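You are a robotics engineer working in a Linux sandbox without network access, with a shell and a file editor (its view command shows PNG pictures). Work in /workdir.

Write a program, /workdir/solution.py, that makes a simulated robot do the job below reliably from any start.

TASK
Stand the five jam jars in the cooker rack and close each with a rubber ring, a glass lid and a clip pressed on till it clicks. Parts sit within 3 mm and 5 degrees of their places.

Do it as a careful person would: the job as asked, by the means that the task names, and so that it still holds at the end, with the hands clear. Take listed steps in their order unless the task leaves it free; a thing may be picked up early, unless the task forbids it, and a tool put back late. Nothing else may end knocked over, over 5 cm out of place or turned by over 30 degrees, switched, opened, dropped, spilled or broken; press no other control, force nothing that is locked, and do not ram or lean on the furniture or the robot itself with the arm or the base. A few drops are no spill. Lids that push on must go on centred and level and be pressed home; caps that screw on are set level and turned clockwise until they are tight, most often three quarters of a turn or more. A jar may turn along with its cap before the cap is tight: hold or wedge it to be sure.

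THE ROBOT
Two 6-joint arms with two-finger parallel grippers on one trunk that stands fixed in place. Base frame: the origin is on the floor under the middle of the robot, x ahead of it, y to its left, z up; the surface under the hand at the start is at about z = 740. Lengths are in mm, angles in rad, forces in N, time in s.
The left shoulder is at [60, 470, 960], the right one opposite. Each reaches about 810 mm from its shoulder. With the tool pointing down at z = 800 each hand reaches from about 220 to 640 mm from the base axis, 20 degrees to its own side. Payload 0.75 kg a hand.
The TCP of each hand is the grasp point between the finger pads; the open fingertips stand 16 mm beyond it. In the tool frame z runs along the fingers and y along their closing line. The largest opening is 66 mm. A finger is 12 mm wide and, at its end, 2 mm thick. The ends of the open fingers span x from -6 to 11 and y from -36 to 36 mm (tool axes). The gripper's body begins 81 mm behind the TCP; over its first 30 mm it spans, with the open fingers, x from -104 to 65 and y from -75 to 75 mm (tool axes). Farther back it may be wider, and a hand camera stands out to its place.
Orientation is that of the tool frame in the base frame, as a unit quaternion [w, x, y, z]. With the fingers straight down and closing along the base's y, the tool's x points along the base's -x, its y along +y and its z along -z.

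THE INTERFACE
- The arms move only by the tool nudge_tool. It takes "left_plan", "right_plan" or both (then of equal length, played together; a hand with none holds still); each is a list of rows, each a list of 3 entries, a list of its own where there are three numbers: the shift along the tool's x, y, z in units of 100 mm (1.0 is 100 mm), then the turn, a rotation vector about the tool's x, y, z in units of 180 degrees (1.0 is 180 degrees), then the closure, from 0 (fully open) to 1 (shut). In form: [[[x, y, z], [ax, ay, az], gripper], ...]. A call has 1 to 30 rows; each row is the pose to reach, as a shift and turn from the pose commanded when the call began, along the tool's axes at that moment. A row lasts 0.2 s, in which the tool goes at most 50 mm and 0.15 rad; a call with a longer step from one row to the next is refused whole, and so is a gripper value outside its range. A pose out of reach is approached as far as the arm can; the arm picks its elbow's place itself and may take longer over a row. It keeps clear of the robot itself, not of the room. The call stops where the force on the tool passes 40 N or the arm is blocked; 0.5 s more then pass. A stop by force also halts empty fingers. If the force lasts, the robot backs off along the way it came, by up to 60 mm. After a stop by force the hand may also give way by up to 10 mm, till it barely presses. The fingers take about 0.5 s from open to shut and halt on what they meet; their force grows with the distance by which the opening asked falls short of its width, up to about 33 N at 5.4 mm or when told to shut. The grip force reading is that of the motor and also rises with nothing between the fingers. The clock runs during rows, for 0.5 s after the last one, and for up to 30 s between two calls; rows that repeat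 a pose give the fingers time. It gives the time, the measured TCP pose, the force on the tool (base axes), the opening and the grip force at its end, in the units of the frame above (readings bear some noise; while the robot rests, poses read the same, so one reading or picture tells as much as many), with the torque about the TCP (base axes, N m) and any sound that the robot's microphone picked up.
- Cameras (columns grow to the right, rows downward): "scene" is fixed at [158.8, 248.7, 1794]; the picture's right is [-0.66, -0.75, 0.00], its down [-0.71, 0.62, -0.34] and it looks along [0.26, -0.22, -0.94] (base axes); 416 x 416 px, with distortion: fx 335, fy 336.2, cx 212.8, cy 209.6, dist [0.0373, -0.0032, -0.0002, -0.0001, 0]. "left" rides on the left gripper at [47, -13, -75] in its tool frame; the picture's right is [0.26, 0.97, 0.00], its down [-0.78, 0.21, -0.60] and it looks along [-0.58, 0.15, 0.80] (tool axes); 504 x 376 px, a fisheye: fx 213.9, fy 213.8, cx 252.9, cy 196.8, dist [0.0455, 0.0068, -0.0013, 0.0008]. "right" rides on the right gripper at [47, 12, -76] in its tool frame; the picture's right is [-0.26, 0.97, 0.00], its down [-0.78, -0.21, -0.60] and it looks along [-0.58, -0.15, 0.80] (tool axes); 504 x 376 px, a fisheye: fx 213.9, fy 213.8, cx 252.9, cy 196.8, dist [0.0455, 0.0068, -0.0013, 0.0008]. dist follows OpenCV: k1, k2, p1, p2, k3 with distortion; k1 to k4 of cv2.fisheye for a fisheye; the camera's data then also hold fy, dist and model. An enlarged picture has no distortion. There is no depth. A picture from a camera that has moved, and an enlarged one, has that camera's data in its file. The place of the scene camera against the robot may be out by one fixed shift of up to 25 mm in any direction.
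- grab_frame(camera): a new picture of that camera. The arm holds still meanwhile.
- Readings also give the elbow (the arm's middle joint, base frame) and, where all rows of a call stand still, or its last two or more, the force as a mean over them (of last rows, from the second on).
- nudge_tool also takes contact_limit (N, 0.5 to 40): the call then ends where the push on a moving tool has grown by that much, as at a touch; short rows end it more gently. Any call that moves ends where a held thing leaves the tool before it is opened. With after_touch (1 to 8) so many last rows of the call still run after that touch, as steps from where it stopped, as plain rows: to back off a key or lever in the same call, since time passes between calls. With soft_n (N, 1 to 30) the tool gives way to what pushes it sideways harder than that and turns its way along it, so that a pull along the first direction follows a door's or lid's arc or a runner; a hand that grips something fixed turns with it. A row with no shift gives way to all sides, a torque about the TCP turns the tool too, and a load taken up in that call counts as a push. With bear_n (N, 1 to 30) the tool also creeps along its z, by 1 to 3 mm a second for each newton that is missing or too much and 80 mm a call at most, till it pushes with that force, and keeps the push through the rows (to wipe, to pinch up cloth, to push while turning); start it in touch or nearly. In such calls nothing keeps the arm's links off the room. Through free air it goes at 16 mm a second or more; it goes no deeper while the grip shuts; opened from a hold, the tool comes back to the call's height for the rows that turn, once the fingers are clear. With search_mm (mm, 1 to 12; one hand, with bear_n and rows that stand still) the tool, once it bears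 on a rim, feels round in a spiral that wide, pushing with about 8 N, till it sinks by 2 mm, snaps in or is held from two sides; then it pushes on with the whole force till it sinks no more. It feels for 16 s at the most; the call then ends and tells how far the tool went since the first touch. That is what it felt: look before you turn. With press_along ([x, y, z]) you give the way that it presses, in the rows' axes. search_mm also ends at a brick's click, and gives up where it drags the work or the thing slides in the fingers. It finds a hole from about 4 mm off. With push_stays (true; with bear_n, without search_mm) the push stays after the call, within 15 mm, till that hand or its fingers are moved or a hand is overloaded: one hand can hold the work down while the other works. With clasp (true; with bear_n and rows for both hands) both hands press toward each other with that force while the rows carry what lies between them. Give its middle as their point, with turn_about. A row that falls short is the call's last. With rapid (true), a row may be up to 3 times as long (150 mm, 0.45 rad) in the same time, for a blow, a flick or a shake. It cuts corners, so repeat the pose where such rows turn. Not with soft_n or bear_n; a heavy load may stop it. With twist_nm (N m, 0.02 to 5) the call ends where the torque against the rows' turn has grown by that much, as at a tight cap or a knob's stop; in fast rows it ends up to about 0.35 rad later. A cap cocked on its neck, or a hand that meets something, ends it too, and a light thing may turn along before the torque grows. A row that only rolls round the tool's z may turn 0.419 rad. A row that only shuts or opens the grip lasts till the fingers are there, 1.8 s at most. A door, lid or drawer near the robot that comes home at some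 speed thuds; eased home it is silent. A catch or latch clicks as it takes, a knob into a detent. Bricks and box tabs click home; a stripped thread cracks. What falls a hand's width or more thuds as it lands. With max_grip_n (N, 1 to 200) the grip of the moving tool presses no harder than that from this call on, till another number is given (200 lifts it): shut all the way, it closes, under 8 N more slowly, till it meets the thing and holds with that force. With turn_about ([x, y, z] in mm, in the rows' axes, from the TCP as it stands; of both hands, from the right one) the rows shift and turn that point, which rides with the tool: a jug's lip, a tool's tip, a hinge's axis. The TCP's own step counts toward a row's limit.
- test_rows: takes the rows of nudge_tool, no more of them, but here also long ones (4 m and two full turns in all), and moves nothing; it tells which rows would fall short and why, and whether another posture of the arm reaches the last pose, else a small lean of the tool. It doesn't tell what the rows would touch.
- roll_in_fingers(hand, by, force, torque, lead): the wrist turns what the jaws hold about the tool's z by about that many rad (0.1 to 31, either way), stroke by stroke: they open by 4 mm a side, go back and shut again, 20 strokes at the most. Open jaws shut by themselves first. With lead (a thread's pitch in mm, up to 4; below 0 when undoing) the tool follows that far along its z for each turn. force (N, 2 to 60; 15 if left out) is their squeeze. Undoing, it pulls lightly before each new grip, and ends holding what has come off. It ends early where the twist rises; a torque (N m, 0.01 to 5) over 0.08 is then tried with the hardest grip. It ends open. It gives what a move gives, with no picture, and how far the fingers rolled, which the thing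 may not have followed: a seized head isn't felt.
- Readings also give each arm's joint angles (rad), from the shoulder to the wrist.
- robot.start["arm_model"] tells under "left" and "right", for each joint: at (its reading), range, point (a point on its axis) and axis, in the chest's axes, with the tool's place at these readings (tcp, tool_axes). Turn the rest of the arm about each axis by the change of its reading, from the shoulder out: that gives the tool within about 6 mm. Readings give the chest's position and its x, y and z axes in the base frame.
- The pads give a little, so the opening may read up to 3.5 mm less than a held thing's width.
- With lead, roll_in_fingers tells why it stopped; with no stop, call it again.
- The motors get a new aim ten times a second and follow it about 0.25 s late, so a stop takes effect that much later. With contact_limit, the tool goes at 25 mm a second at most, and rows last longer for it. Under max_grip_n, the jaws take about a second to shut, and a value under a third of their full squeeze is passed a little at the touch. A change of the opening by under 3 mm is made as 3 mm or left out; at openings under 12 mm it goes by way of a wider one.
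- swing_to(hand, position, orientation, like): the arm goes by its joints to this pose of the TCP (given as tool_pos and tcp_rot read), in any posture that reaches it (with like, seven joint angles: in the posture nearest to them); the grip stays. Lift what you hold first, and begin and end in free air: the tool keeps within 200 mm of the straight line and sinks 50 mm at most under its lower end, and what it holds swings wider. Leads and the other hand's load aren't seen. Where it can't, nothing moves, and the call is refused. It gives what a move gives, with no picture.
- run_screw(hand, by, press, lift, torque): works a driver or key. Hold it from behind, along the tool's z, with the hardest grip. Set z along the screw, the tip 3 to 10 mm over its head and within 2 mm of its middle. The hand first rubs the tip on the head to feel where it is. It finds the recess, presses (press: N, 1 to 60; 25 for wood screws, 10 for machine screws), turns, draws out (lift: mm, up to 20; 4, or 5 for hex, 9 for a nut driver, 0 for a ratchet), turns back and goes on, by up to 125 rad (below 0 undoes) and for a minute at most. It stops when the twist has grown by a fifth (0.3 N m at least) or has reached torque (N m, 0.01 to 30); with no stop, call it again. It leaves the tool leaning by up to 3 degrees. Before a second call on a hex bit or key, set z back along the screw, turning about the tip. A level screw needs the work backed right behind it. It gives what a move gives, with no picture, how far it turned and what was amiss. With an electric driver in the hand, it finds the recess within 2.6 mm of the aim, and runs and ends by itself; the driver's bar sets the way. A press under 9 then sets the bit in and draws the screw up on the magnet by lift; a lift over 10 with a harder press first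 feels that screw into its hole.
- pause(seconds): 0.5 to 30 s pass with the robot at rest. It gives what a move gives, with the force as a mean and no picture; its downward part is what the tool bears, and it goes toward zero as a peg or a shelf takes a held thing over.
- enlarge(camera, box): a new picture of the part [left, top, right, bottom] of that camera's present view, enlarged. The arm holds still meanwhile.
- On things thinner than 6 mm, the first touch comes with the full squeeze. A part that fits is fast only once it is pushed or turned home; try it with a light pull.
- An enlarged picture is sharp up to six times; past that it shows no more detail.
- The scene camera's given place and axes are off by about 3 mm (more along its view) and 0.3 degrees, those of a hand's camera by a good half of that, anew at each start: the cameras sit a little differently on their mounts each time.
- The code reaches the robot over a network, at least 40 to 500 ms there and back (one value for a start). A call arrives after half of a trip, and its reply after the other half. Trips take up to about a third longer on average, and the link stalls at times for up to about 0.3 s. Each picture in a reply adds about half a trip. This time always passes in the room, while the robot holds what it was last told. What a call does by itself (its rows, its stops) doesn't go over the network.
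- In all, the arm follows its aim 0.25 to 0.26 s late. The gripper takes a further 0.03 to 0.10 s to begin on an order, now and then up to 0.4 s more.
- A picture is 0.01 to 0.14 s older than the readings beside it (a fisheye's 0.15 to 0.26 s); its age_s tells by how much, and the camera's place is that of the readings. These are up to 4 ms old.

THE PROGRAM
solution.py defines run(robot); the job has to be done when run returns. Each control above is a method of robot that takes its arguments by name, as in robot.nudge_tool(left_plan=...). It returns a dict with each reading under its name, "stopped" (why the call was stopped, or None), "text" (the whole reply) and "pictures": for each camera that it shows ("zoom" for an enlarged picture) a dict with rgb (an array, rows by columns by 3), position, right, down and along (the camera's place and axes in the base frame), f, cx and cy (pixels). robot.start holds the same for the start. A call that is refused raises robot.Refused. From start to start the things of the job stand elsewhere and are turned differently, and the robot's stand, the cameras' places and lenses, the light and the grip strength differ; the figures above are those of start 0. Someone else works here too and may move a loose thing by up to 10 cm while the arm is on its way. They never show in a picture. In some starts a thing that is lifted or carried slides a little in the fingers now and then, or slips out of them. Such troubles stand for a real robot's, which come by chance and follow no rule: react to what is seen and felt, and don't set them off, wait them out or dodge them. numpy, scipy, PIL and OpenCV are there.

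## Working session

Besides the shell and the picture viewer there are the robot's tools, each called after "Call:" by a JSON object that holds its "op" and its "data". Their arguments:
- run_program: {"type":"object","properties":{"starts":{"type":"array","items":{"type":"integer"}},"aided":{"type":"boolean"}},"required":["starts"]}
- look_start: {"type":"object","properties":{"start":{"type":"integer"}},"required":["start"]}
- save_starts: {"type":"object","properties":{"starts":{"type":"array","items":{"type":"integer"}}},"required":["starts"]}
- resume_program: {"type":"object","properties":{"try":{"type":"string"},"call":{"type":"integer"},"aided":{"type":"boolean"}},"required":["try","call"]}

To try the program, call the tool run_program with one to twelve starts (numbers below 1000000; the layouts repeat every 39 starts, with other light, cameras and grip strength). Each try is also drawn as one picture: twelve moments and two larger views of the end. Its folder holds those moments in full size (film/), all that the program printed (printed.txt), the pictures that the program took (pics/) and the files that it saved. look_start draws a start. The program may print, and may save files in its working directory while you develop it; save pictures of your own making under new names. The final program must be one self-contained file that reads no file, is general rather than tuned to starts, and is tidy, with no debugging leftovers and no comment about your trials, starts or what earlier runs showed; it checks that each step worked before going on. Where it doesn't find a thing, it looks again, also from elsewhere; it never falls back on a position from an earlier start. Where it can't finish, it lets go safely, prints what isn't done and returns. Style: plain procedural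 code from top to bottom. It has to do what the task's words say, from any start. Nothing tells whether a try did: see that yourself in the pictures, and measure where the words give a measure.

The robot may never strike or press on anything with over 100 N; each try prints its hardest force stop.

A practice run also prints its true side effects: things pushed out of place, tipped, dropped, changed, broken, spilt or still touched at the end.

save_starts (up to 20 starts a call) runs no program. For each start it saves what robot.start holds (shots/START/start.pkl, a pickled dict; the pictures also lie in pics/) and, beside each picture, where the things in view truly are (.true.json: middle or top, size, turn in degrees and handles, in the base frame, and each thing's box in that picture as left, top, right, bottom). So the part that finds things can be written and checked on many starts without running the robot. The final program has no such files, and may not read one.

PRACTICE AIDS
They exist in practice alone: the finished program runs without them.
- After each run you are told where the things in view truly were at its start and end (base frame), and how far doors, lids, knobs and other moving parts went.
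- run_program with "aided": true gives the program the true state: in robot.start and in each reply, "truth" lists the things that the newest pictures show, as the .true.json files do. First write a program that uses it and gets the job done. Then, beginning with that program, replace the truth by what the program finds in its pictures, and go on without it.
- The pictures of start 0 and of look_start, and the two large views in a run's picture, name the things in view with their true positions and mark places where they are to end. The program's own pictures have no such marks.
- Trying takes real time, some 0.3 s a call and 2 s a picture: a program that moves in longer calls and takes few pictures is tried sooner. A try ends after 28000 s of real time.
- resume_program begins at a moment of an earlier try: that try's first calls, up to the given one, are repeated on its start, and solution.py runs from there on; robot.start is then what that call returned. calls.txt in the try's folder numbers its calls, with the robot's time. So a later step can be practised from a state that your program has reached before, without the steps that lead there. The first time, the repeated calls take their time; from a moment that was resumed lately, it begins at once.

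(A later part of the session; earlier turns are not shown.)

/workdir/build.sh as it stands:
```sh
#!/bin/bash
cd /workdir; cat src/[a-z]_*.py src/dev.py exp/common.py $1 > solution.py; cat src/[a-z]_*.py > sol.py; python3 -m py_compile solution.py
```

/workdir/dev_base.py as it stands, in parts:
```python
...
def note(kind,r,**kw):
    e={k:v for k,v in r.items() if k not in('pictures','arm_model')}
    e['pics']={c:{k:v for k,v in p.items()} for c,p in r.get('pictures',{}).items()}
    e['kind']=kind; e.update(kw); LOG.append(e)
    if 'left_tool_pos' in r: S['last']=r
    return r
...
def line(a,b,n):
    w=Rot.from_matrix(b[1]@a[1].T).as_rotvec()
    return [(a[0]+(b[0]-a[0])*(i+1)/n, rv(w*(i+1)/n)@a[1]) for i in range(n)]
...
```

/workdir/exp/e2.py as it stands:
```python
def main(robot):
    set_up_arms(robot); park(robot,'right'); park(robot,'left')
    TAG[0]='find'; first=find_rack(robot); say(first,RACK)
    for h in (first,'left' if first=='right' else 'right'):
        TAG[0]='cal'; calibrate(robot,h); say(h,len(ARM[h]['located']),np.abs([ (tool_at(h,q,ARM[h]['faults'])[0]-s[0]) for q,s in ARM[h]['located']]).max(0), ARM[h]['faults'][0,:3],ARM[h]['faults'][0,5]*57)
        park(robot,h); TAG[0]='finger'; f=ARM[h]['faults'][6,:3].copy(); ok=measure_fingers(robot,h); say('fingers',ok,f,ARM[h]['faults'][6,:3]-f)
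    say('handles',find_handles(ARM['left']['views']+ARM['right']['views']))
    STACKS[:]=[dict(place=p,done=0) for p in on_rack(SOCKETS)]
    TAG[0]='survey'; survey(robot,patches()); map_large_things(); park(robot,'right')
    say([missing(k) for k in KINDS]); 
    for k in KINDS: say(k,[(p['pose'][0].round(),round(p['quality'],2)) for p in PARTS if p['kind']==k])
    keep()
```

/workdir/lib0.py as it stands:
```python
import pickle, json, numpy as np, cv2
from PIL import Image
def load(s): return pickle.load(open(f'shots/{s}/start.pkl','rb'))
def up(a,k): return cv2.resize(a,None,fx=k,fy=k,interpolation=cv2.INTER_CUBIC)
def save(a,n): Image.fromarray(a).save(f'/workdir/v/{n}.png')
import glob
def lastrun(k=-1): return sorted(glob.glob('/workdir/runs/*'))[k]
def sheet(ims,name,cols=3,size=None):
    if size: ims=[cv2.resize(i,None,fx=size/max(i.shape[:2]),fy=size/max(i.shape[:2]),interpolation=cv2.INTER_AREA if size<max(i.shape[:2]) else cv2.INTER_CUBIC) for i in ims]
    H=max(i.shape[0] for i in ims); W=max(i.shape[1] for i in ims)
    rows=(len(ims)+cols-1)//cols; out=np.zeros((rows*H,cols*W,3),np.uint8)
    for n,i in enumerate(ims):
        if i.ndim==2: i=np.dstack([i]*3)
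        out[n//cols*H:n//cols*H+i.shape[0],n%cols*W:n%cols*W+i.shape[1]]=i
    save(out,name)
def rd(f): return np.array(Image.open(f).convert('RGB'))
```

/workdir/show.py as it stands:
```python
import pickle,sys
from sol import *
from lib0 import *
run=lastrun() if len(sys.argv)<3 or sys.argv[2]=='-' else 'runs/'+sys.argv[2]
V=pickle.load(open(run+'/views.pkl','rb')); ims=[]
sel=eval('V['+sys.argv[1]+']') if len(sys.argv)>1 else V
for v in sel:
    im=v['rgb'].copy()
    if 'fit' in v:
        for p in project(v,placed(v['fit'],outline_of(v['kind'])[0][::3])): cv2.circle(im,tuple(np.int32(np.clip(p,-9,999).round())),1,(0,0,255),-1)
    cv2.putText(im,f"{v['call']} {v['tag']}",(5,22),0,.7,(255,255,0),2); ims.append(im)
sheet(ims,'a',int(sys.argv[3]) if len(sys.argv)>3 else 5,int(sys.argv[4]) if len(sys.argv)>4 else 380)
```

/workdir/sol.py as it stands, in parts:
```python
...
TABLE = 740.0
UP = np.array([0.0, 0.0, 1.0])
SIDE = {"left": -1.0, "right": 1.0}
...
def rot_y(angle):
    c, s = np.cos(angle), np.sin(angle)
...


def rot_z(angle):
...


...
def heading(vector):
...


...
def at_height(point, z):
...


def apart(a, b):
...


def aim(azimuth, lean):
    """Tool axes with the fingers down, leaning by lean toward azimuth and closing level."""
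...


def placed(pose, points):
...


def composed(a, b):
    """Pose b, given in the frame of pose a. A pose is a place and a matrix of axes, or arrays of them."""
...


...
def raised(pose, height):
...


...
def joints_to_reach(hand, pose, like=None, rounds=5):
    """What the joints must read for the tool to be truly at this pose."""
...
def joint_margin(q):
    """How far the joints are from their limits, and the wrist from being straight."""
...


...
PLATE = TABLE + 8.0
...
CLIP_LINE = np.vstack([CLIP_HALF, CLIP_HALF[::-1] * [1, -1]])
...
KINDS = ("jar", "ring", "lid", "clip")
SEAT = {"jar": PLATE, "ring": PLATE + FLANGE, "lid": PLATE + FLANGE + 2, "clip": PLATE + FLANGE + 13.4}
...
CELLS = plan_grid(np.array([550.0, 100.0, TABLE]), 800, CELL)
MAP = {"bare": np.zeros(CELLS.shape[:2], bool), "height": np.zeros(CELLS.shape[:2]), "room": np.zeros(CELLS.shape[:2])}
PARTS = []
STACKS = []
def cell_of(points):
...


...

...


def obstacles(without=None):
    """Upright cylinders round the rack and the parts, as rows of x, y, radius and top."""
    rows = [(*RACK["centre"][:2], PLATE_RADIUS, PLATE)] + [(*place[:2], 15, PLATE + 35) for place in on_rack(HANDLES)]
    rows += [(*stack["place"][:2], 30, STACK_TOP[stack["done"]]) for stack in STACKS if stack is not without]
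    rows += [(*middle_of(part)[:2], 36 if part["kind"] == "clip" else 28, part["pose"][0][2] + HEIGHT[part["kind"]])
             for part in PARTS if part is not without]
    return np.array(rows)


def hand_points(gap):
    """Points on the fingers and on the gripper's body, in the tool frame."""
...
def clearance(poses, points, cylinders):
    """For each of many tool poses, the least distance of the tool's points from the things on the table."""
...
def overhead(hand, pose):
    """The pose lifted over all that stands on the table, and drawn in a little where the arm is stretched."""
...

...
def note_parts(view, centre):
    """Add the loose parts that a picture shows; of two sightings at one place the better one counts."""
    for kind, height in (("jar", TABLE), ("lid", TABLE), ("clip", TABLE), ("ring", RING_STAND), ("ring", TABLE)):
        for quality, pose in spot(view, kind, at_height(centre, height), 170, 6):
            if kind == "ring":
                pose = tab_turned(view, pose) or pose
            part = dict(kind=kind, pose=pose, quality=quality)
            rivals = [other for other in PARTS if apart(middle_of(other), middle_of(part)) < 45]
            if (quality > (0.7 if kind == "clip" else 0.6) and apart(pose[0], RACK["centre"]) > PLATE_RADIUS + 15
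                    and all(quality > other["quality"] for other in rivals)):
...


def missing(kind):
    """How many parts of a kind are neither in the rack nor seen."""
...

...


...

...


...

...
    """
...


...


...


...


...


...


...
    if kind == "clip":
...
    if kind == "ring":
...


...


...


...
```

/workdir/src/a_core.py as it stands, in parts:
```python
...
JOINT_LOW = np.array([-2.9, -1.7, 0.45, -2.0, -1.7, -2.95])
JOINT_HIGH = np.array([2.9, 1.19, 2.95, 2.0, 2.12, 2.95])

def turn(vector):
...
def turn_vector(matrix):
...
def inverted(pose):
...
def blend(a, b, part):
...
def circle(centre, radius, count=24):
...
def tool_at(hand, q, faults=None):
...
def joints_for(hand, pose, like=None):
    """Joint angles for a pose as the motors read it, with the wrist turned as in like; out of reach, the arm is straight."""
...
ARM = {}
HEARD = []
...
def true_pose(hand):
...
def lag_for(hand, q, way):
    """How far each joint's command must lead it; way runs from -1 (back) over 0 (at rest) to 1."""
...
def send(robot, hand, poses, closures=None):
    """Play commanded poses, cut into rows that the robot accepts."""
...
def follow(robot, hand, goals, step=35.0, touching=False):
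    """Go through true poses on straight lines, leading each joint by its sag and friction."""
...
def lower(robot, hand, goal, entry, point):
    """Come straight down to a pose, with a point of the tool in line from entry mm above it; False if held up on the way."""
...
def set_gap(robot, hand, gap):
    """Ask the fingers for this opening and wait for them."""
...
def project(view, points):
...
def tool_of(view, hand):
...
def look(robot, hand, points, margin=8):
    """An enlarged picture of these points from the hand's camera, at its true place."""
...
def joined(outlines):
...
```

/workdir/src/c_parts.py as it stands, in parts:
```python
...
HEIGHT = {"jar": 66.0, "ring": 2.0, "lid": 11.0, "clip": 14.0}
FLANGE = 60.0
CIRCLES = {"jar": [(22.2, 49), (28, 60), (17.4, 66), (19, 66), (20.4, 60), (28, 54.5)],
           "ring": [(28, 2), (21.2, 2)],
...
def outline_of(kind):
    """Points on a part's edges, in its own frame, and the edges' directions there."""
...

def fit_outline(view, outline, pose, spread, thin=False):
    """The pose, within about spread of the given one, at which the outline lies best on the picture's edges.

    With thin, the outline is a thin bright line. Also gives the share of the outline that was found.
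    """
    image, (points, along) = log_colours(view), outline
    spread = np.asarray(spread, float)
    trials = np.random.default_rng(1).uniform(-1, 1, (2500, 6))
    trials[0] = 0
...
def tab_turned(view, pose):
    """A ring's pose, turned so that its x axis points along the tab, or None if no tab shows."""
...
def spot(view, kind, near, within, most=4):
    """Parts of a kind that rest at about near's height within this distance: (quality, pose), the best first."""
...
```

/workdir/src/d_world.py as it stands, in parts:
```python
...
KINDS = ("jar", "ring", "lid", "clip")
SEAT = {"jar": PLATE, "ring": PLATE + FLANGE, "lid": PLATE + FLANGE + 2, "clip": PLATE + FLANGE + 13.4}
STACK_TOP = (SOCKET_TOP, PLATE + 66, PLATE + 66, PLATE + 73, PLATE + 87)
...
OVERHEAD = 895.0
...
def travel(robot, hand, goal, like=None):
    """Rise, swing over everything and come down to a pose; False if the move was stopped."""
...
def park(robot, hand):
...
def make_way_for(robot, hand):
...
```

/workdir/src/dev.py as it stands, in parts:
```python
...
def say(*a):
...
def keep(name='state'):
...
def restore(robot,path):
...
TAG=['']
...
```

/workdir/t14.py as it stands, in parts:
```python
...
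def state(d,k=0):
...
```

View /workdir/v/a.png

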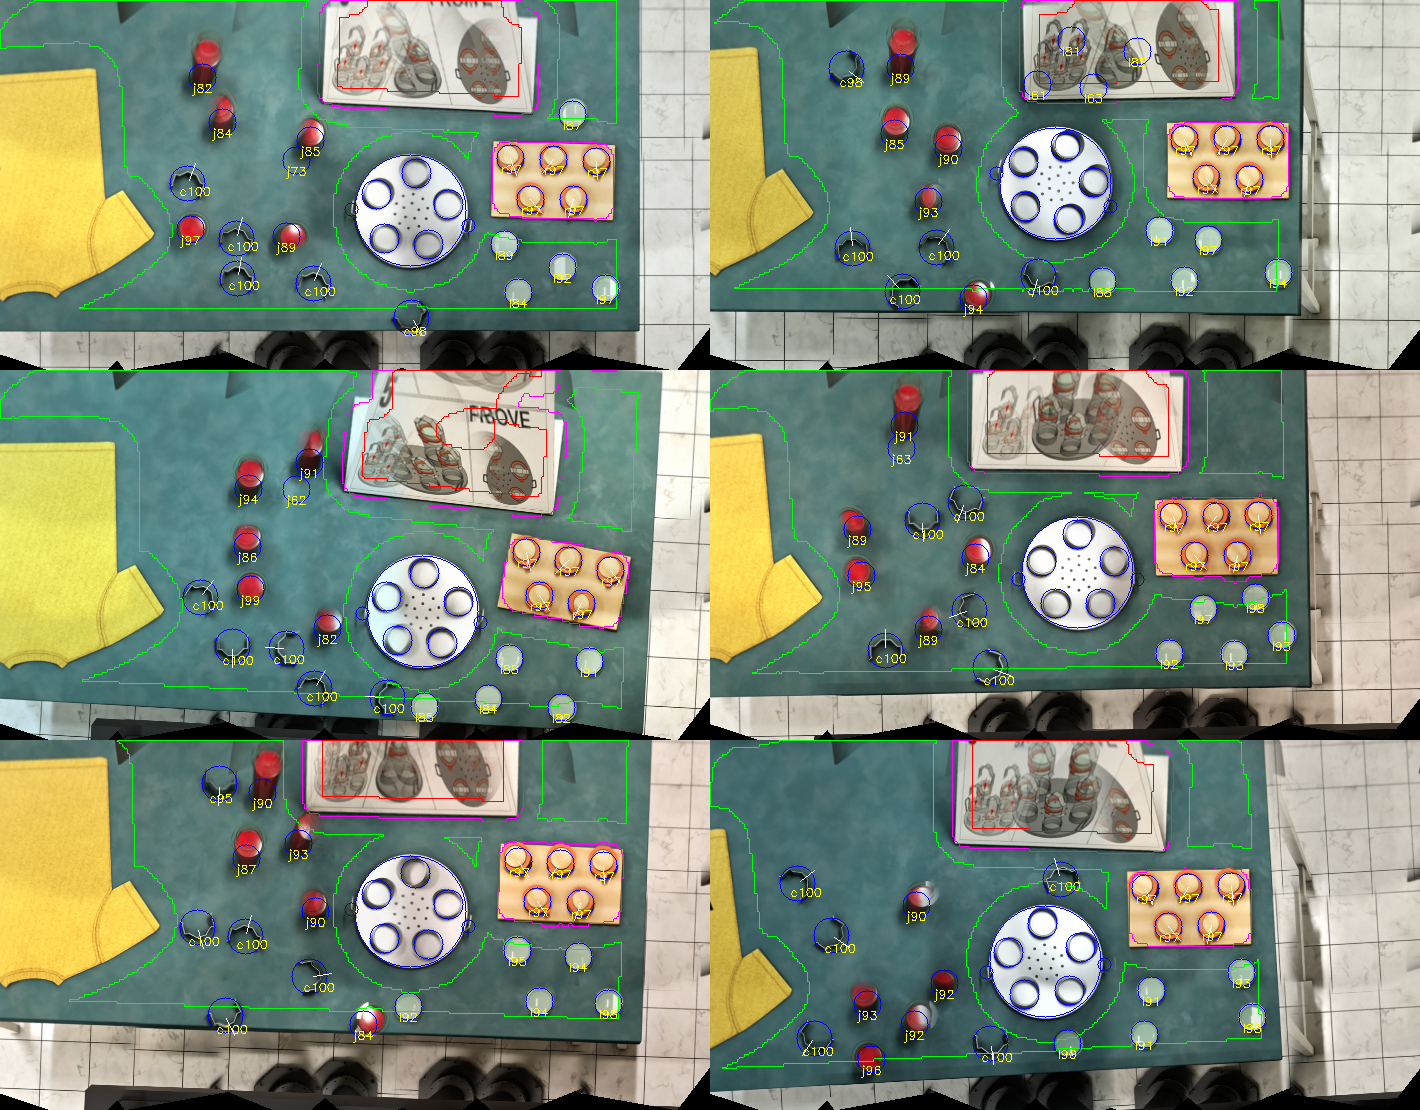

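```bash
cd /workdir && python3 - <<'E'
s=open('src/d_world.py').read()
s+='''

def drop_false_parts():
    """Forget what lies on the card, and the weakest sightings where there are too many."""
    PARTS[:] = sorted((part for part in PARTS if MAP["height"][cell_of(part["pose"][0])] < TABLE + 20), key=lambda part: part["quality"])
    for part in PARTS[:]:
        if missing(part["kind"]) < 0:
            forget(part)
'''
s=s.replace('''def obstacles(without=None):''','''def forget(part):
    PARTS[:] = [other for other in PARTS if other is not part]


def obstacles(without=None):''')
s=s.replace('''                PARTS[:] = [other for other in PARTS if not any(other is rival for rival in rivals)] + [part]
''','''                for rival in rivals:
                    forget(rival)
                PARTS.append(part)
''')
open('src/d_world.py','w').write(s)
E
cat > src/e_plan.py <<'E'


# ---------------------------------------------------------------- choosing a hand, a hold and a way

YAWS = np.radians(np.arange(0, 360, 15))
SUMS = (np.arange(24)[:, None] + np.arange(24)) % 24
LEANS = ((20, 0.0), (32, 0.2), (43, 0.6), (8, 0.3), (52, 1.5))
TIP_HEIGHT = {"jar": 48.0, "ring": -1.5, "lid": 2.0, "clip": 7.0}
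FINGERTIP = np.array([[-1.35, 0, 16], [9, 0, 16]])
HOVER = 45.0
RELAY_COST = 3.0
LEVEL = 0 * UP, np.eye(3)
ASTRIDE = np.array([7.0, 0, 0]), rot_y(-np.pi / 2)


def tips_at(point, axes):
    """The tool pose with these axes whose fingertips stand on both sides of a point and reach down to its height."""
    place = point - axes @ [3.85 - 4.1 * np.clip(axes[2, 0] / 0.48, -1, 1), 0, 16]
    return place + (point[2] - placed((place, axes), FINGERTIP)[:, 2].min()) * UP, axes


def holds_of(kind):
    """Ways to hold a part, as (tool pose in its frame, opening beforehand, cost).

    A lying clip is taken across its legs to be stood on a jar, and pinched by its wall to be moved on the table.
    """
    if kind != "clip":
        return [(tips_at(TIP_HEIGHT[kind] * UP, aim(0.0, np.radians(lean))), 66, cost) for lean, cost in LEANS]
    axes = aim(0.0, np.radians(-40))
    holds = [((np.array([-6.0, 0, 6]) - axes @ FINGERTIP.mean(0), axes), 66, 0.0)]
    for a, b in ((CLIP_LINE[k], CLIP_LINE[k + 1]) for k in (2, 4, 5, 6, 8)):
        for azimuth in heading(b - a) + np.array([0, np.pi]):
            holds += [(tips_at(at_height((a + b) / 2, TIP_HEIGHT[kind]), aim(azimuth, np.radians(lean))), 18, cost + 0.3) for lean, cost in LEANS[:3]]
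    return holds


def reach_cost(hand, poses):
    """How awkward it is for the arm to come down to each pose; infinite where it cannot."""
    q = joints_to_reach(hand, poses, rounds=2)
    margin = joint_margin(q) - 0.03
    for higher in (raised(poses, HOVER), overhead(hand, poses)):
        there = joints_to_reach(hand, higher, q, rounds=2)
        margin = np.where((joint_margin(there) > 0) & (abs(there - q)[[3, 5]].max(0) < 0.9), margin, -1)
    return np.where(margin > 0, 3 * np.exp(-margin / 0.08) + 0.3 * q[3] ** 2 + 0.03 * q[5] ** 2, np.inf)


def strain(kind, frames, without=None, count=None):
    """Costs by hand, hold and frame of having the tool at a part that lies in each of these frames."""
    costs, cylinders = [], obstacles(without)
    for hold, gap, cost in holds_of(kind)[:count]:
        poses = composed(frames, hold)
        room = clearance(poses, hand_points(gap), cylinders) - 2
        costs.append([np.where(room > 0, cost + 4 * np.exp(-room / 5), np.inf) + reach_cost(hand, poses) for hand in SIDE])
    return np.swapaxes(costs, 0, 1)


def turned_round(pose, frame=LEVEL):
    """A frame at each yaw about a pose's upright."""
    return composed(composed(pose, (0 * UP, rot_z(YAWS))), frame)


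def seat_of(kind, stack):
    """The frames, by yaw, that a part may have on a stack."""
    return turned_round((at_height(stack["place"], SEAT[kind]), np.eye(3)), ASTRIDE if kind == "clip" else LEVEL)


def tab_cost(angle):
    """The cost of fingers or legs that stand square to this angle from a ring's tab."""
    gap = np.degrees(np.arcsin(abs(np.cos(angle))))
    return np.where(gap < 32, np.inf, 0.5 * (gap < 48))


def seat_costs(kind, stack):
    """Costs by hand, hold, the hold's turn about the part, and yaw of putting a part on a stack."""
    if kind == "clip":
        costs = np.full((2, len(holds_of(kind)), 24), np.inf)
        costs[:, :1] = strain(kind, seat_of(kind, stack), stack, 1)
        return costs[..., SUMS] + tab_cost(YAWS - stack["tab"])
    costs = strain(kind, seat_of(kind, stack), stack)[..., SUMS]
    if kind == "ring":
        for_clip = strain("clip", seat_of("clip", stack), stack, 1)[:, 0, SUMS] + tab_cost(YAWS)[:, None]
        for_clip = np.minimum(for_clip.min(1), 8).sum(0)
        costs += for_clip - for_clip.min()
    return costs


def free_spots():
    """Places on the bare table, well clear of everything."""
    spots = CELLS[::7, ::7][MAP["room"][::7, ::7] > 44]
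    cylinders = obstacles()
    spots = spots[((apart(spots[:, None], cylinders) - cylinders[:, 2]).min(1) > 46) & (spots[:, 0] < 520) & (abs(spots[:, 1]) < 420)]
    return spots


def cheapest(kind, parts, picks, ends):
    """The cheapest move of one of the parts to one of the ends, each given as (costs, frames, stack)."""
    turns = {"ring": tab_cost(YAWS), "clip": np.where(YAWS == 0, 0, np.inf)}.get(kind, 0 * YAWS)
    totals = np.array(picks)[:, None] + np.array([costs.min(-1) for costs, _, _ in ends]) + turns
    p, e, h, f, o = np.unravel_index(totals.argmin(), totals.shape)
    costs, frames, stack = ends[e]
    hold, gap, _ = holds_of(kind)[f]
    y = costs[h, f, o].argmin()
    return dict(cost=totals.min(), part=parts[p], hand=list(SIDE)[h], hold=composed((0 * UP, rot_z(YAWS[o])), hold), gap=gap,
                end=(frames[0][y], frames[1][y]), stack=stack)


def plan_move(kind, parts, stack, directly=True):
    """The next move that brings one of the parts to a stack: directly, or to a free spot from where that goes well."""
    picks = [strain(kind, turned_round(part["pose"]), part) for part in parts]
    seat = seat_costs(kind, stack)
    ends = [(seat if directly else seat + np.inf, seat_of(kind, stack), stack)]
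    if cheapest(kind, parts, picks, ends)["cost"] > RELAY_COST + 1:
        turns = {"ring": tab_cost(YAWS), "clip": np.where(YAWS == 0, 0, np.inf)}.get(kind, 0 * YAWS)
        onward = (seat.min(-1) + turns)[..., None]
        for place in free_spots():
            frames = turned_round((place, np.eye(3)))
            costs = strain(kind, frames)[..., SUMS]
            ends.append((costs + (costs + onward).min((0, 1, 2)) + RELAY_COST, frames, None))
    move = cheapest(kind, parts, picks, ends)
    return move if np.isfinite(move["cost"]) else None
E
./build.sh exp/e2.py; cat > t15.py <<'E'
import pickle,sys,glob,time
from sol import *
from t14 import state
def show(m):
    t=composed(m['end'],m['hold']); return f"{m['hand'][0].upper()}{np.degrees(np.arcsin(-m['hold'][1][2,0])):.0f}{'p' if m['gap']<60 else ''}:{m['cost']:.1f}"+('' if m['stack'] else f">({m['end'][0][0]:.0f},{m['end'][0][1]:.0f})")
for d in sys.argv[1:]:
    state('runs/'+d); drop_false_parts(); print(d,len(free_spots())); STACKS.sort(key=lambda s:-s['place'][0])
    for kind in KINDS:
        out=[]; t=time.time()
        for st in STACKS:
            for _ in range(3):
                m=plan_move(kind,[p for p in PARTS if p['kind']==kind],st)
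                if m is None: out.append('NONE'); break
                out.append(show(m))
                if m['stack']:
                    forget(m['part']); st['done']+=1
                    if kind=='ring': st['tab']=heading(m['end'][1][:,0])
                    break
                m['part']['pose']=m['end']
            out.append('|'); st.setdefault('tab',0)
        print('  ',kind,' '.join(out),f'{time.time()-t:.0f}s',flush=True)
E
(OMP_NUM_THREADS=1 timeout 560 python3 t15.py 018_start{0,1,2,3,4} > /tmp/o1 2>&1 &) ; OMP_NUM_THREADS=1 timeout 560 python3 t15.py 018_start{5,6,7,8,9} > /tmp/o2 2>&1; sleep 10; cat /tmp/o1 /tmp/o2
```

```text
018_start0 9
   jar L43:2.9 | L20:0.4 | L20:3.3>(310,70) R20:0.1 | L32:0.7 | L43:3.1 | 1s
   ring R32:2.1 | R32:2.8 | R20:1.4 | R20:1.3 | R20:1.3 | 1s
   lid R32:0.9 | R32:1.7 | R20:0.3 | R20:0.3 | R20:0.3 | 1s
   clip R-40:2.9 | L-40:1.2 | L-40:3.4 | L20p:4.8>(310,315) L-40:0.8 | L20p:5.2>(310,0) R-40:1.3 | 27s
018_start1 10
   jar R32:0.6 | L32:1.2 | L20:3.2>(380,35) R20:0.1 | L20:0.3 | L32:1.2 | 1s
   ring R32:1.9 | R32:2.7 | R20:1.3 | R20:1.3 | R20:1.4 | 1s
   lid R32:0.8 | R32:1.7 | R20:0.3 | R20:0.5 | R20:0.4 | 1s
   clip R-40:2.8 | R-40:2.7 | L-40:4.6>(310,-70) R-40:0.8 | L-40:1.9 | L-40:2.1 | 14s
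018_start2 17
   jar L32:1.6 | L20:0.1 | L43:2.4 | L20:0.2 | L20:0.3 | 1s
   ring R43:4.9 | R20:4.7>(310,-35) L20:0.4 | R20:1.6 | R32:2.2 | R20:1.5 | 2s
   lid L32:1.6 | L20:0.2 | R20:0.5 | R32:1.1 | R20:0.4 | 1s
   clip L-40:2.6 | L-40:1.3 | L20p:5.0>(310,-70) R-40:1.0 | L20p:5.8>(310,280) L-40:1.6 | L43p:7.8>(380,350) L-40:1.0 | 44s
018_start3 10
   jar L43:1.8 | L20:0.2 | L32:1.2 | L20:0.1 | L52:5.0 | 1s
   ring R20:6.6>(345,-70) L32:2.3 | R20:5.1>(345,-70) L32:0.8 | R43:3.7 | R32:6.1>(345,-70) L20:0.9 | R43:3.3 | 2s
   lid L32:2.0 | L43:2.9 | R43:2.2 | R20:3.2>(345,0) L20:0.2 | R32:1.9 | 2s
   clip L-40:2.4 | L-40:1.1 | L-40:3.6 | L-40:2.0 | NONE | 15s
018_start4 7
   jar L32:0.8 | L20:0.1 | R43:2.3 | L20:0.2 | L32:2.0 | 1s
   ring R20:1.4 | R20:1.6 | R20:1.4 | R20:1.4 | R20:1.5 | 1s
   lid R20:0.4 | L20:0.2 | R20:0.3 | R20:0.3 | R20:0.4 | 1s
   clip L-40:2.4 | L20p:4.6>(415,385) L-40:0.6 | R20p:4.5>(240,-245) R-40:0.6 | L20p:4.7>(240,-70) R-40:0.8 | L20p:5.1>(240,-35) R-40:0.9 | 46s
018_start5 11
   jar L20:3.6>(310,70) R20:0.5 | L32:0.7 | L20:3.2>(310,70) R20:0.0 | L20:0.4 | L43:2.9 | 1s
   ring R20:1.9 | R32:2.2 | R20:1.3 | R20:1.3 | R20:1.4 | 1s
   lid R20:0.7 | L32:1.0 | R20:0.2 | R20:0.3 | R20:0.3 | 1s
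   clip L-40:4.3 | L20p:4.8>(380,385) L-40:0.8 | L20p:4.8>(310,0) R-40:0.9 | L-40:4.6 | L20p:5.4>(310,0) R-40:1.5 | 53s
018_start6 5
   jar L32:0.8 | L32:1.6 | L20:0.1 | L20:0.2 | L43:2.5 | 1s
   ring R32:2.6 | R20:1.4 | R43:3.8 | R20:1.2 | R20:1.4 | 1s
   lid L32:1.0 | R20:0.3 | L43:2.4 | R20:0.3 | R20:0.5 | 1s
   clip L-40:2.5 | L-40:4.5 | L20p:4.5>(310,315) L-40:0.6 | L20p:4.8>(310,315) L-40:0.8 | L20p:5.3>(310,315) L-40:1.1 | 60s
018_start7 13
   jar L20:0.4 | L20:0.1 | L32:1.2 | L20:0.3 | L43:3.5 | 1s
   ring R20:4.9>(310,-35) L20:0.6 | R20:4.6>(310,35) L20:0.4 | R20:1.7 | R32:2.3 | R20:1.4 | 2s
   lid L32:0.9 | R20:3.5>(310,-70) L20:0.1 | R20:0.6 | R32:1.3 | R20:0.4 | 1s
   clip L-40:1.7 | L-40:0.6 | L20p:4.6>(310,-70) R-40:0.8 | L-40:2.1 | L20p:4.6>(380,315) L-40:0.7 | 26s
018_start8 9
   jar R43:2.3 | L32:0.7 | L20:3.3>(380,70) R20:0.2 | L32:0.8 | L52:6.3 | 1s
   ring R43:4.0 | R43:5.3 | R20:1.4 | R32:1.9 | R20:2.0 | 1s
   lid R43:2.2 | L32:1.0 | R20:0.3 | R32:0.8 | R20:0.3 | 1s
   clip L-40:4.5 | L20p:5.1>(380,385) L-40:1.1 | L20p:4.9>(380,0) R-40:1.0 | L20p:4.9>(380,280) L-40:0.9 | NONE | 55s
018_start9 10
   jar L20:0.1 | L20:0.5 | L20:0.3 | L20:0.2 | L20:0.4 | 1s
   ring R20:5.0>(345,0) L20:0.8 | R32:2.4 | R20:5.0>(345,0) L20:0.8 | R32:1.9 | R43:4.6 | 3s
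   lid L20:0.3 | L20:0.4 | L32:1.2 | R20:0.8 | R43:2.9 | 1s
   clip L-40:1.4 | L-40:2.9 | L-40:1.3 | L20p:4.6>(345,385) L-40:0.5 | NONE | 23s
```

```bash
cd /workdir && python3 - <<'E'
import pickle
m=pickle.load(open('shots/3/start.pkl','rb'))['arm_model']['left']
print([j['range'] for j in m['joints']] if 'joints' in m else m)
def cut(s,a,b,new):
    i=s.index(a); j=s.index(b,i); return s[:i]+new+s[j:]
s=open('src/a_core.py').read()
s=s.replace('JOINT_HIGH = np.array([2.9, 1.19,','JOINT_HIGH = np.array([2.9, 1.24,')
open('src/a_core.py','w').write(s)
s=open('src/e_plan.py').read()
s=s.replace('LEANS = ((20, 0.0), (32, 0.2), (43, 0.6), (8, 0.3), (52, 1.5))','LEANS = ((8, 0.3), (20, 0.0), (32, 0.2), (43, 0.6), (53, 1.5))').replace('in LEANS[:3]]','in LEANS[1:]]')
s=s.replace('def strain(kind, frames, without=None, count=None):','def strain(kind, frames, cylinders, count=None):').replace('costs, cylinders = [], obstacles(without)','costs = []')
s=s.replace('seat_of(kind, stack), stack, 1)','seat_of(kind, stack), obstacles(stack), 1)').replace('strain(kind, seat_of(kind, stack), stack)','strain(kind, seat_of(kind, stack), obstacles(stack))').replace('seat_of("clip", stack), stack, 1)','seat_of("clip", stack), obstacles(stack), 1)')
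s=cut(s+'#END','def free_spots','#END','''def turn_costs(kind):
    """The cost of each turn of a hold about the part: none for glass, a ring has its tab, a clip allows no turn."""
    return {"ring": tab_cost(YAWS), "clip": np.where(YAWS == 0, 0, np.inf)}.get(kind, 0 * YAWS)


def free_spots():
    """Places on the bare table near the robot, well clear of everything."""
    spots, cylinders = CELLS[::4, ::4][MAP["room"][::4, ::4] > 44], obstacles()
    spots = spots[((apart(spots[:, None], cylinders) - cylinders[:, 2]).min(1) > 46) & (spots[:, 0] < 520) & (abs(spots[:, 1]) < 420)]
    chosen = []
    for place in sorted(spots, key=lambda place: abs(place[1]) + 0.5 * abs(place[0] - 330)):
        if all(apart(place, other) > 25 + len(chosen) for other in chosen):
            chosen.append(place)
    return chosen


def cheapest(kind, parts, picks, ends):
    """The cheapest move of one of the parts to one of the ends, each given as (costs, frames, stack)."""
    totals = np.array(picks)[:, None] + np.array([costs.min(-1) for costs, _, _ in ends]) + turn_costs(kind)
    p, e, h, f, o = np.unravel_index(totals.argmin(), totals.shape)
    costs, frames, stack = ends[e]
    hold, gap, _ = holds_of(kind)[f]
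    y = costs[h, f, o].argmin()
    return dict(cost=totals.min(), part=parts[p], kind=kind, hand=list(SIDE)[h], gap=gap, stack=stack,
                hold=composed((0 * UP, rot_z(YAWS[o])), hold), end=(frames[0][y], frames[1][y]))


def plan_move(parts, stack, directly=True):
    """The next move that brings one of the parts to a stack: directly, or to a free spot from where that goes well."""
    kind = parts[0]["kind"]
    picks = [strain(kind, turned_round(part["pose"]), obstacles(part)) for part in parts]
    seat = seat_costs(kind, stack)
    ends = [(seat if directly else seat + np.inf, seat_of(kind, stack), stack)]
    if seat.min() < np.inf and cheapest(kind, parts, picks, ends)["cost"] > RELAY_COST + 1:
        onward = (seat.min(-1) + turn_costs(kind))[..., None]
        for place in free_spots():
            frames = turned_round((place, np.eye(3)))
            costs = strain(kind, frames, obstacles())[..., SUMS]
            worth = np.minimum((costs + onward).min((0, 1, 2)), seat.min() + 10)
            ends.append((costs + worth + RELAY_COST, frames, None))
    move = cheapest(kind, parts, picks, ends)
    return move if move["cost"] < np.inf else None


def in_the_racks_lee(part):
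    """Whether a part will be much harder to take once the rack is full."""
    rack = obstacles()[:3 + len(STACKS)]
    full = np.vstack([rack, [(*stack["place"][:2], 30, STACK_TOP[-1]) for stack in STACKS]])
    now, later = ((strain(part["kind"], turned_round(part["pose"]), cylinders) + turn_costs(part["kind"])).min() for cylinders in (rack, full))
    return later > now + RELAY_COST
''')[:-4]
open('src/e_plan.py','w').write(s)
s=open('src/c_parts.py').read()
s=s.replace('CIRCLES = {"jar"','CIRCLES = {"socket": [(27.4, 16), (28.6, 16)],\n           "jar"')
s=s.replace('''def fit_outline(''','''def solid_outline(kind):
    """As outline_of, but with all four edges of a clip's strip, for pictures in which it does not show as a bright line."""
    if kind != "clip":
        return outline_of(kind)
    points, along = outline_of(kind)
    return joined([(points + side * np.cross(along, UP) - down * UP, along) for side in (-0.4, 0.4) for down in (0, HEIGHT[kind])])


def fit_outline(''')
open('src/c_parts.py','w').write(s)
s=open('src/d_world.py').read()
s=s.replace('SEAT = {"jar": PLATE,','SEAT = {"socket": PLATE, "jar": PLATE,')
open('src/d_world.py','w').write(s)
s=open('t15.py').read()
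s=s.replace("plan_move(kind,[","plan_move([").replace("STACKS.sort(key=lambda s:-s['place'][0])","STACKS.sort(key=lambda s:-s['place'][0]); [st.update(tab=0) for st in STACKS]\n    for p in PARTS:\n        if in_the_racks_lee(p): m=plan_move([p],STACKS[-1],False); print('   lee',p['kind'],p['pose'][0],m and show(m)); p['pose']=m['end'] if m else p['pose']")
open('t15.py','w').write(s)
E
cat > src/f_job.py <<'E'


# ---------------------------------------------------------------- taking and putting

UNDER = {"jar": "socket", "ring": "jar", "lid": "ring", "clip": "lid"}
GRIP = {"jar": 0, "ring": 53.5, "lid": 0, "clip": 0}
WIDTH = {"jar": 55, "ring": 53.5, "lid": 55, "clip": 61}
ENTRY = {"jar": 19, "ring": 9, "lid": 8, "clip": 29}
STIFFNESS = np.array([330, 330, 330, 100, 140, 40])


def lowest_tip(pose):
    return placed(pose, FINGERTIP)[:, 2].min()


def angle_between(a, b):
    return np.linalg.norm(turn_vector(a[1] @ b[1].T))


def sight(robot, hand, part):
    """The pose of a loose part from close by, or None if it is not at about its place."""
    kind, (place, axes) = part["kind"], part["pose"]
    view = look(robot, hand, np.vstack([circle(place, 56), circle(place + HEIGHT[kind] * UP, 56)]), 2)
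    for _, pose in spot(view, kind, place, 22, 1):
        pose, quality = fit_outline(view, outline_of(kind), pose, [1.5, 1.5, 2, 0, 0, 0.03 * (kind == "clip")], kind == "clip")
        note(view, "sight", kind, pose, quality, part["pose"])
        if quality > 0.55:
            return pose if kind == "clip" else (kind == "ring" and tab_turned(view, pose)) or (pose[0], axes)
    return None


def in_hand(view, kind, held):
    """A held part's pose in the tool frame as the picture shows it, or None if it does not show."""
    tool = tool_of(view, view["hand"])
    spread = [4, 3, 4, 0.12, 0.15, 0.1] if kind == "clip" else [4, 4, 4, 0.12, 0.12, 0]
    pose, quality = fit_outline(view, solid_outline(kind), composed(tool, held), spread)
    note(view, "held", kind, pose, quality, composed(tool, held))
    return composed(inverted(tool), pose) if quality > 0.55 else None


def let_go(robot, hand, gap=66):
    """Open the fingers and lift them clear."""
    set_gap(robot, hand, gap)
    ARM[hand]["load"] = np.zeros((0, 3))
    if true_pose(hand)[0][2] < OVERHEAD - 30:
        follow(robot, hand, [raised(true_pose(hand), 35)], 10)


def take(robot, move):
    """Pick a part up; gives its pose in the tool frame, or None."""
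    hand, kind, part, arm = move["hand"], move["kind"], move["part"], ARM[move["hand"]]
    make_way_for(robot, hand)
    if abs(arm["gap"] - move["gap"]) > 2:
        set_gap(robot, hand, move["gap"])
    planned = composed(part["pose"], move["hold"])
    if not travel(robot, hand, raised(planned, HOVER), joints_to_reach(hand, planned)):
        return None
    pose = sight(robot, hand, part)
    if pose is None:
        forget(part)
        return None
    part["pose"], goal = pose, composed(pose, move["hold"])
    if apart(goal[0], planned[0]) > 10 or angle_between(goal, planned) > 0.25:
        return None
    entry = pose[0][2] + min(HEIGHT[kind], FLANGE) + 3 - lowest_tip(goal)
    if not lower(robot, hand, raised(goal, -1.0 * (lowest_tip(goal) < TABLE + 1)), entry, FINGERTIP.mean(0)):
        let_go(robot, hand, move["gap"])
        return None
    set_gap(robot, hand, GRIP[kind])
    say("grip", kind, arm["gap"], "miss", true_pose(hand)[0] - goal[0], "F", arm["force"])
    held = composed(inverted(true_pose(hand)), pose)
    if abs(arm["gap"] - (WIDTH[kind] if move["gap"] > 60 else 0)) < 3 and follow(robot, hand, [raised(true_pose(hand), 32)], 8):
        held = in_hand(look(robot, hand, placed(composed(true_pose(hand), held), outline_of(kind)[0]), 22), kind, held)
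        if held is not None:
            forget(part)
            arm["load"] = placed(held, circle(0 * UP, 34, 8))
            return held
    follow(robot, hand, [raised(goal, 2)], 8, touching=True)
    let_go(robot, hand, move["gap"])
    return None


def press(robot, hand, point):
    """Push straight down through a point of the tool, harder and harder till something snaps; then ease off."""
    arm = ARM[hand]
    heights = composed(tool_at(hand, arm["q"][:, None] + 1e-4 * np.eye(6, 7), arm["faults"]), (point, np.eye(3)))[0][:, 2]
    torques = (heights[6] - heights[:6]) / 0.1
    start = joints_for(hand, arm["sent"], arm["q"])
    p0 = true_pose(hand)
    for force in range(6, 44, 4):
        if any("snap" in sound or "click" in sound for sound in HEARD):
            break
        if send(robot, hand, [tool_at(hand, start + force * torques / STIFFNESS)] * 3)["stopped"]:
            break
        say("press", force, "F", arm["force"], "moved", true_pose(hand)[0] - p0[0], np.degrees(angle_between(p0, true_pose(hand))), HEARD)
    rest = tool_at(hand, arm["q"] + lag_for(hand, arm["q"], 0))
    send(robot, hand, [blend(arm["sent"], rest, part) for part in (0.35, 0.7, 1, 1)])
    return any("snap" in sound or "click" in sound for sound in HEARD)


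def put(robot, move, held):
    """Bring a held part to its end and let go there; gives the pose in which it was left, or None."""
    hand, kind, stack, end = move["hand"], move["kind"], move["stack"], move["end"]
    entry = ENTRY[kind] if stack else 6
    goal = composed(end, inverted(held))
    if not travel(robot, hand, raised(goal, entry + 27), joints_to_reach(hand, goal)):
        return None
    points = placed(composed(true_pose(hand), held), outline_of(kind)[0])
    if stack:
        below = at_height(stack["place"], SEAT[UNDER[kind]]), np.eye(3)
        points = np.vstack([points, placed(below, outline_of(UNDER[kind])[0])])
    view = look(robot, hand, points, 20)
    held = in_hand(view, kind, held)
    if held is None:
        return None
    if stack:
        seen, quality = fit_outline(view, outline_of(UNDER[kind]), below, [5, 5, 2, 0, 0, 0])
        note(view, "under", UNDER[kind], seen, quality, below)
        if quality < 0.4:
            return None
        end = end[0] + seen[0] - below[0], end[1]
    goal = composed(end, inverted(held))
    goal = raised(goal, max(0, end[0][2] - lowest_tip(goal)) * (kind == "ring") - 1.0)
    HEARD.clear()
    point = placed(held, [-15, 0, 7]) if kind == "clip" else held[0]
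    down = lower(robot, hand, goal, entry, point)
    say("down", down, "miss", placed(true_pose(hand), point) - placed(goal, point), "F", ARM[hand]["force"])
    if not down:
        return None
    if stack and kind == "clip" and not press(robot, hand, point):
        return None
    let_go(robot, hand, move["gap"])
    view = look(robot, hand, placed(end, solid_outline(kind)[0]), 22)
    pose, quality = fit_outline(view, solid_outline(kind), end, [3, 3, 3, 0.1, 0.1, 0.1 * (kind == "clip")])
    note(view, "left", kind, pose, quality, end)
    return pose


def carry_out(robot, move):
    kind, stack = move["kind"], move["stack"]
    TAG[0] = kind
    say("MOVE", kind, move["hand"], round(np.degrees(np.arcsin(-move["hold"][1][2, 0]))), move["gap"], move["cost"], move["part"]["pose"][0], "->", move["end"][0], "seat" if stack else "relay")
    held = take(robot, move)
    if held is None:
        say("TAKE FAILED")
        return
    pose = put(robot, move, held)
    if pose is None:
        raise RuntimeError("put failed")
    if stack:
        stack["done"] += 1
        if kind == "jar":
            stack["place"] = at_height(pose[0], PLATE)
        if kind == "ring":
            stack["tab"] = heading(pose[1][:, 0])
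    else:
        PARTS.append(dict(kind=kind, pose=(at_height(pose[0], TABLE), rot_z(heading(pose[1][:, 0]))), quality=1.0))


def fill_rack(robot):
    for part in PARTS[:]:
        move = plan_move([part], STACKS[-1], directly=False) if STACKS[0]["done"] == 0 and in_the_racks_lee(part) else None
        if move is not None:
            carry_out(robot, move)
    for level, kind in enumerate(KINDS):
        for stack in STACKS:
            for _ in range(6):
                parts = [part for part in PARTS if part["kind"] == kind]
                if stack["done"] != level or not parts:
                    break
                move = plan_move(parts, stack)
                if move is None:
                    say("NO MOVE")
                    break
                carry_out(robot, move)
        keep()
E
cat >> src/dev.py <<'E'
def note(view,what,kind,pose,quality,expected):
    view.setdefault('fits',[]).append((kind,pose)); say(' ',what,kind,round(quality,2),pose[0]-expected[0],'deg',np.degrees(turn_vector(pose[1]@expected[1].T)))
def resume(robot,run):
    import glob
    f=sorted(glob.glob(f'/workdir/runs/{run}/state_*.pkl'),key=lambda f:int(f.split('_')[-1][:-4]))
    for p in f:
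        a=pickle.load(open(p,'rb'))[0]
        if all(np.linalg.norm(a[h]['read'][0]-robot.start[h+'_tool_pos'])<4 for h in SIDE): restore(robot,p); return say('resumed',p)
    raise RuntimeError('no state')
E
python3 - <<'E'
s=open('/workdir/show.py').read()
s=s.replace("""    if 'fit' in v:
        for p in project(v,placed(v['fit'],outline_of(v['kind'])[0][::3]))""","""    for kind,pose in v.get('fits',[]):
        for p in project(v,placed(pose,solid_outline(kind)[0][::5]))""")
open('/workdir/show.py','w').write(s)
E
cat > exp/e8.py <<'E'
def main(robot):
    resume(robot,'018_start*'); drop_false_parts(); STACKS.sort(key=lambda s:-s['place'][0]); [s.update(tab=0.) for s in STACKS]
    fill_rack(robot); park(robot,'left'); park(robot,'right')
E
./build.sh exp/e8.py
(OMP_NUM_THREADS=1 timeout 560 python3 t15.py 018_start{3,8} > /tmp/o1 2>&1 &) ; OMP_NUM_THREADS=1 timeout 560 python3 t15.py 018_start{9,5,2} > /tmp/o2 2>&1; cat /tmp/o1 /tmp/o2
```

```text
{'at': [0.39497, 0.03752, 0.0, 1.57708, -0.00052, 1.54811, 0.39305], 'range': [[-3.05433, 3.05433], [-1.81514, 1.22173], [0.0, 0.0], [0.03491, 3.10669], [-3.05433, 3.05433], [-1.8326, 2.19911], [-3.05433, 3.05433]], 'point': [[60.0, 470.0, -48.0], [60.0, 470.0, 0.0], [60.0, 470.0, 0.0], [125.3, 442.8, 297.6], [309.7, 365.9, 288.8], [401.9, 327.4, 284.4], [399.9, 328.3, 179.7]], 'axis': [[0.0, 0.0, -1.0], [0.3849, 0.923, 0.0], [0.0, 0.0, 0.0], [0.3849, 0.923, 0.0], [-0.9221, 0.3845, 0.0438], [0.3849, 0.923, 0.0005], [0.0193, -0.0086, 0.9998]], 'slides': [False, False, False, False, False, False, False], 'tcp': [398.2, 329.1, 84.7], 'tool_axes': [[-0.9998, 0.0012, 0.0185], [0.0013, 1.0, 0.0086], [-0.0185, 0.0086, -0.9998]]}
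018_start3 15
   jar L32:1.4 | L20:0.1 | L32:1.1 | L20:0.2 | L43:4.4 | 1s
   ring R20:5.9>(390,-40) L32:1.6 | R20:4.6>(330,-60) L20:0.3 | R43:3.3 | R20:4.6>(330,-60) L20:0.3 | R32:2.4 | 3s
   lid L32:1.5 | L43:2.3 | R43:2.0 | L43:3.0 | R32:1.4 | 1s
   clip L-40:2.3 | L-40:0.9 | L-40:3.9 | L-40:2.0 | NONE | 12s
018_start8 16
   jar R43:1.9 | L32:0.7 | L20:3.2>(370,60) R20:0.1 | L32:0.7 | L43:3.9 | 1s
   ring R43:3.8 | R43:4.6 | R20:1.6 | R32:1.8 | R20:1.3 | 1s
   lid R43:2.0 | L32:0.9 | R20:0.3 | R32:0.8 | R20:0.3 | 1s
   clip L-40:3.6 | L20p:4.9>(370,300) L-40:0.9 | L20p:4.7>(370,0) R-40:0.9 | L20p:5.8>(370,240) L-40:1.9 | NONE | 38s
018_start9 15
   lee clip [628. 102. 740.] L32p:8.6>(330,-160)
   jar L20:0.0 | L20:0.4 | L20:0.3 | L20:0.2 | L20:0.4 | 1s
   ring R20:4.8>(350,0) L20:0.6 | R32:2.2 | R20:4.8>(350,0) L20:0.6 | R20:1.7 | R43:3.8 | 2s
   lid L20:0.2 | L20:0.3 | L32:1.0 | R20:0.6 | R43:2.3 | 1s
   clip L-40:1.4 | R-40:0.8 | L-40:1.0 | L-40:1.3 | L20p:5.4>(350,340) L-40:1.5 | 11s
018_start5 15
   jar L20:3.4>(330,60) R20:0.3 | L32:0.6 | L20:3.1>(330,60) R20:0.0 | L20:0.3 | L43:2.6 | 2s
   ring R20:1.6 | R32:2.1 | R20:1.3 | R20:1.3 | R20:1.4 | 1s
   lid R20:0.6 | L32:0.8 | R20:0.2 | R20:0.3 | R20:0.3 | 1s
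   clip L-40:3.3 | L20p:4.6>(350,400) L-40:0.7 | L20p:4.7>(290,0) R-40:0.8 | L-40:4.6 | L-40:4.1 | 37s
018_start2 19
   jar L32:1.1 | L20:0.1 | L32:2.2 | L20:0.2 | L20:0.3 | 1s
   ring R43:4.1 | R20:4.6>(310,-40) L20:0.3 | R20:1.5 | R32:2.0 | R20:1.4 | 2s
   lid L32:1.1 | L20:0.2 | R20:0.4 | R32:0.9 | R20:0.4 | 1s
   clip L-40:2.5 | L-40:1.2 | L20p:4.9>(310,-100) R-40:0.8 | L20p:5.4>(370,340) L-40:1.2 | L43p:6.9>(390,340) L-40:0.8 | 31s
```

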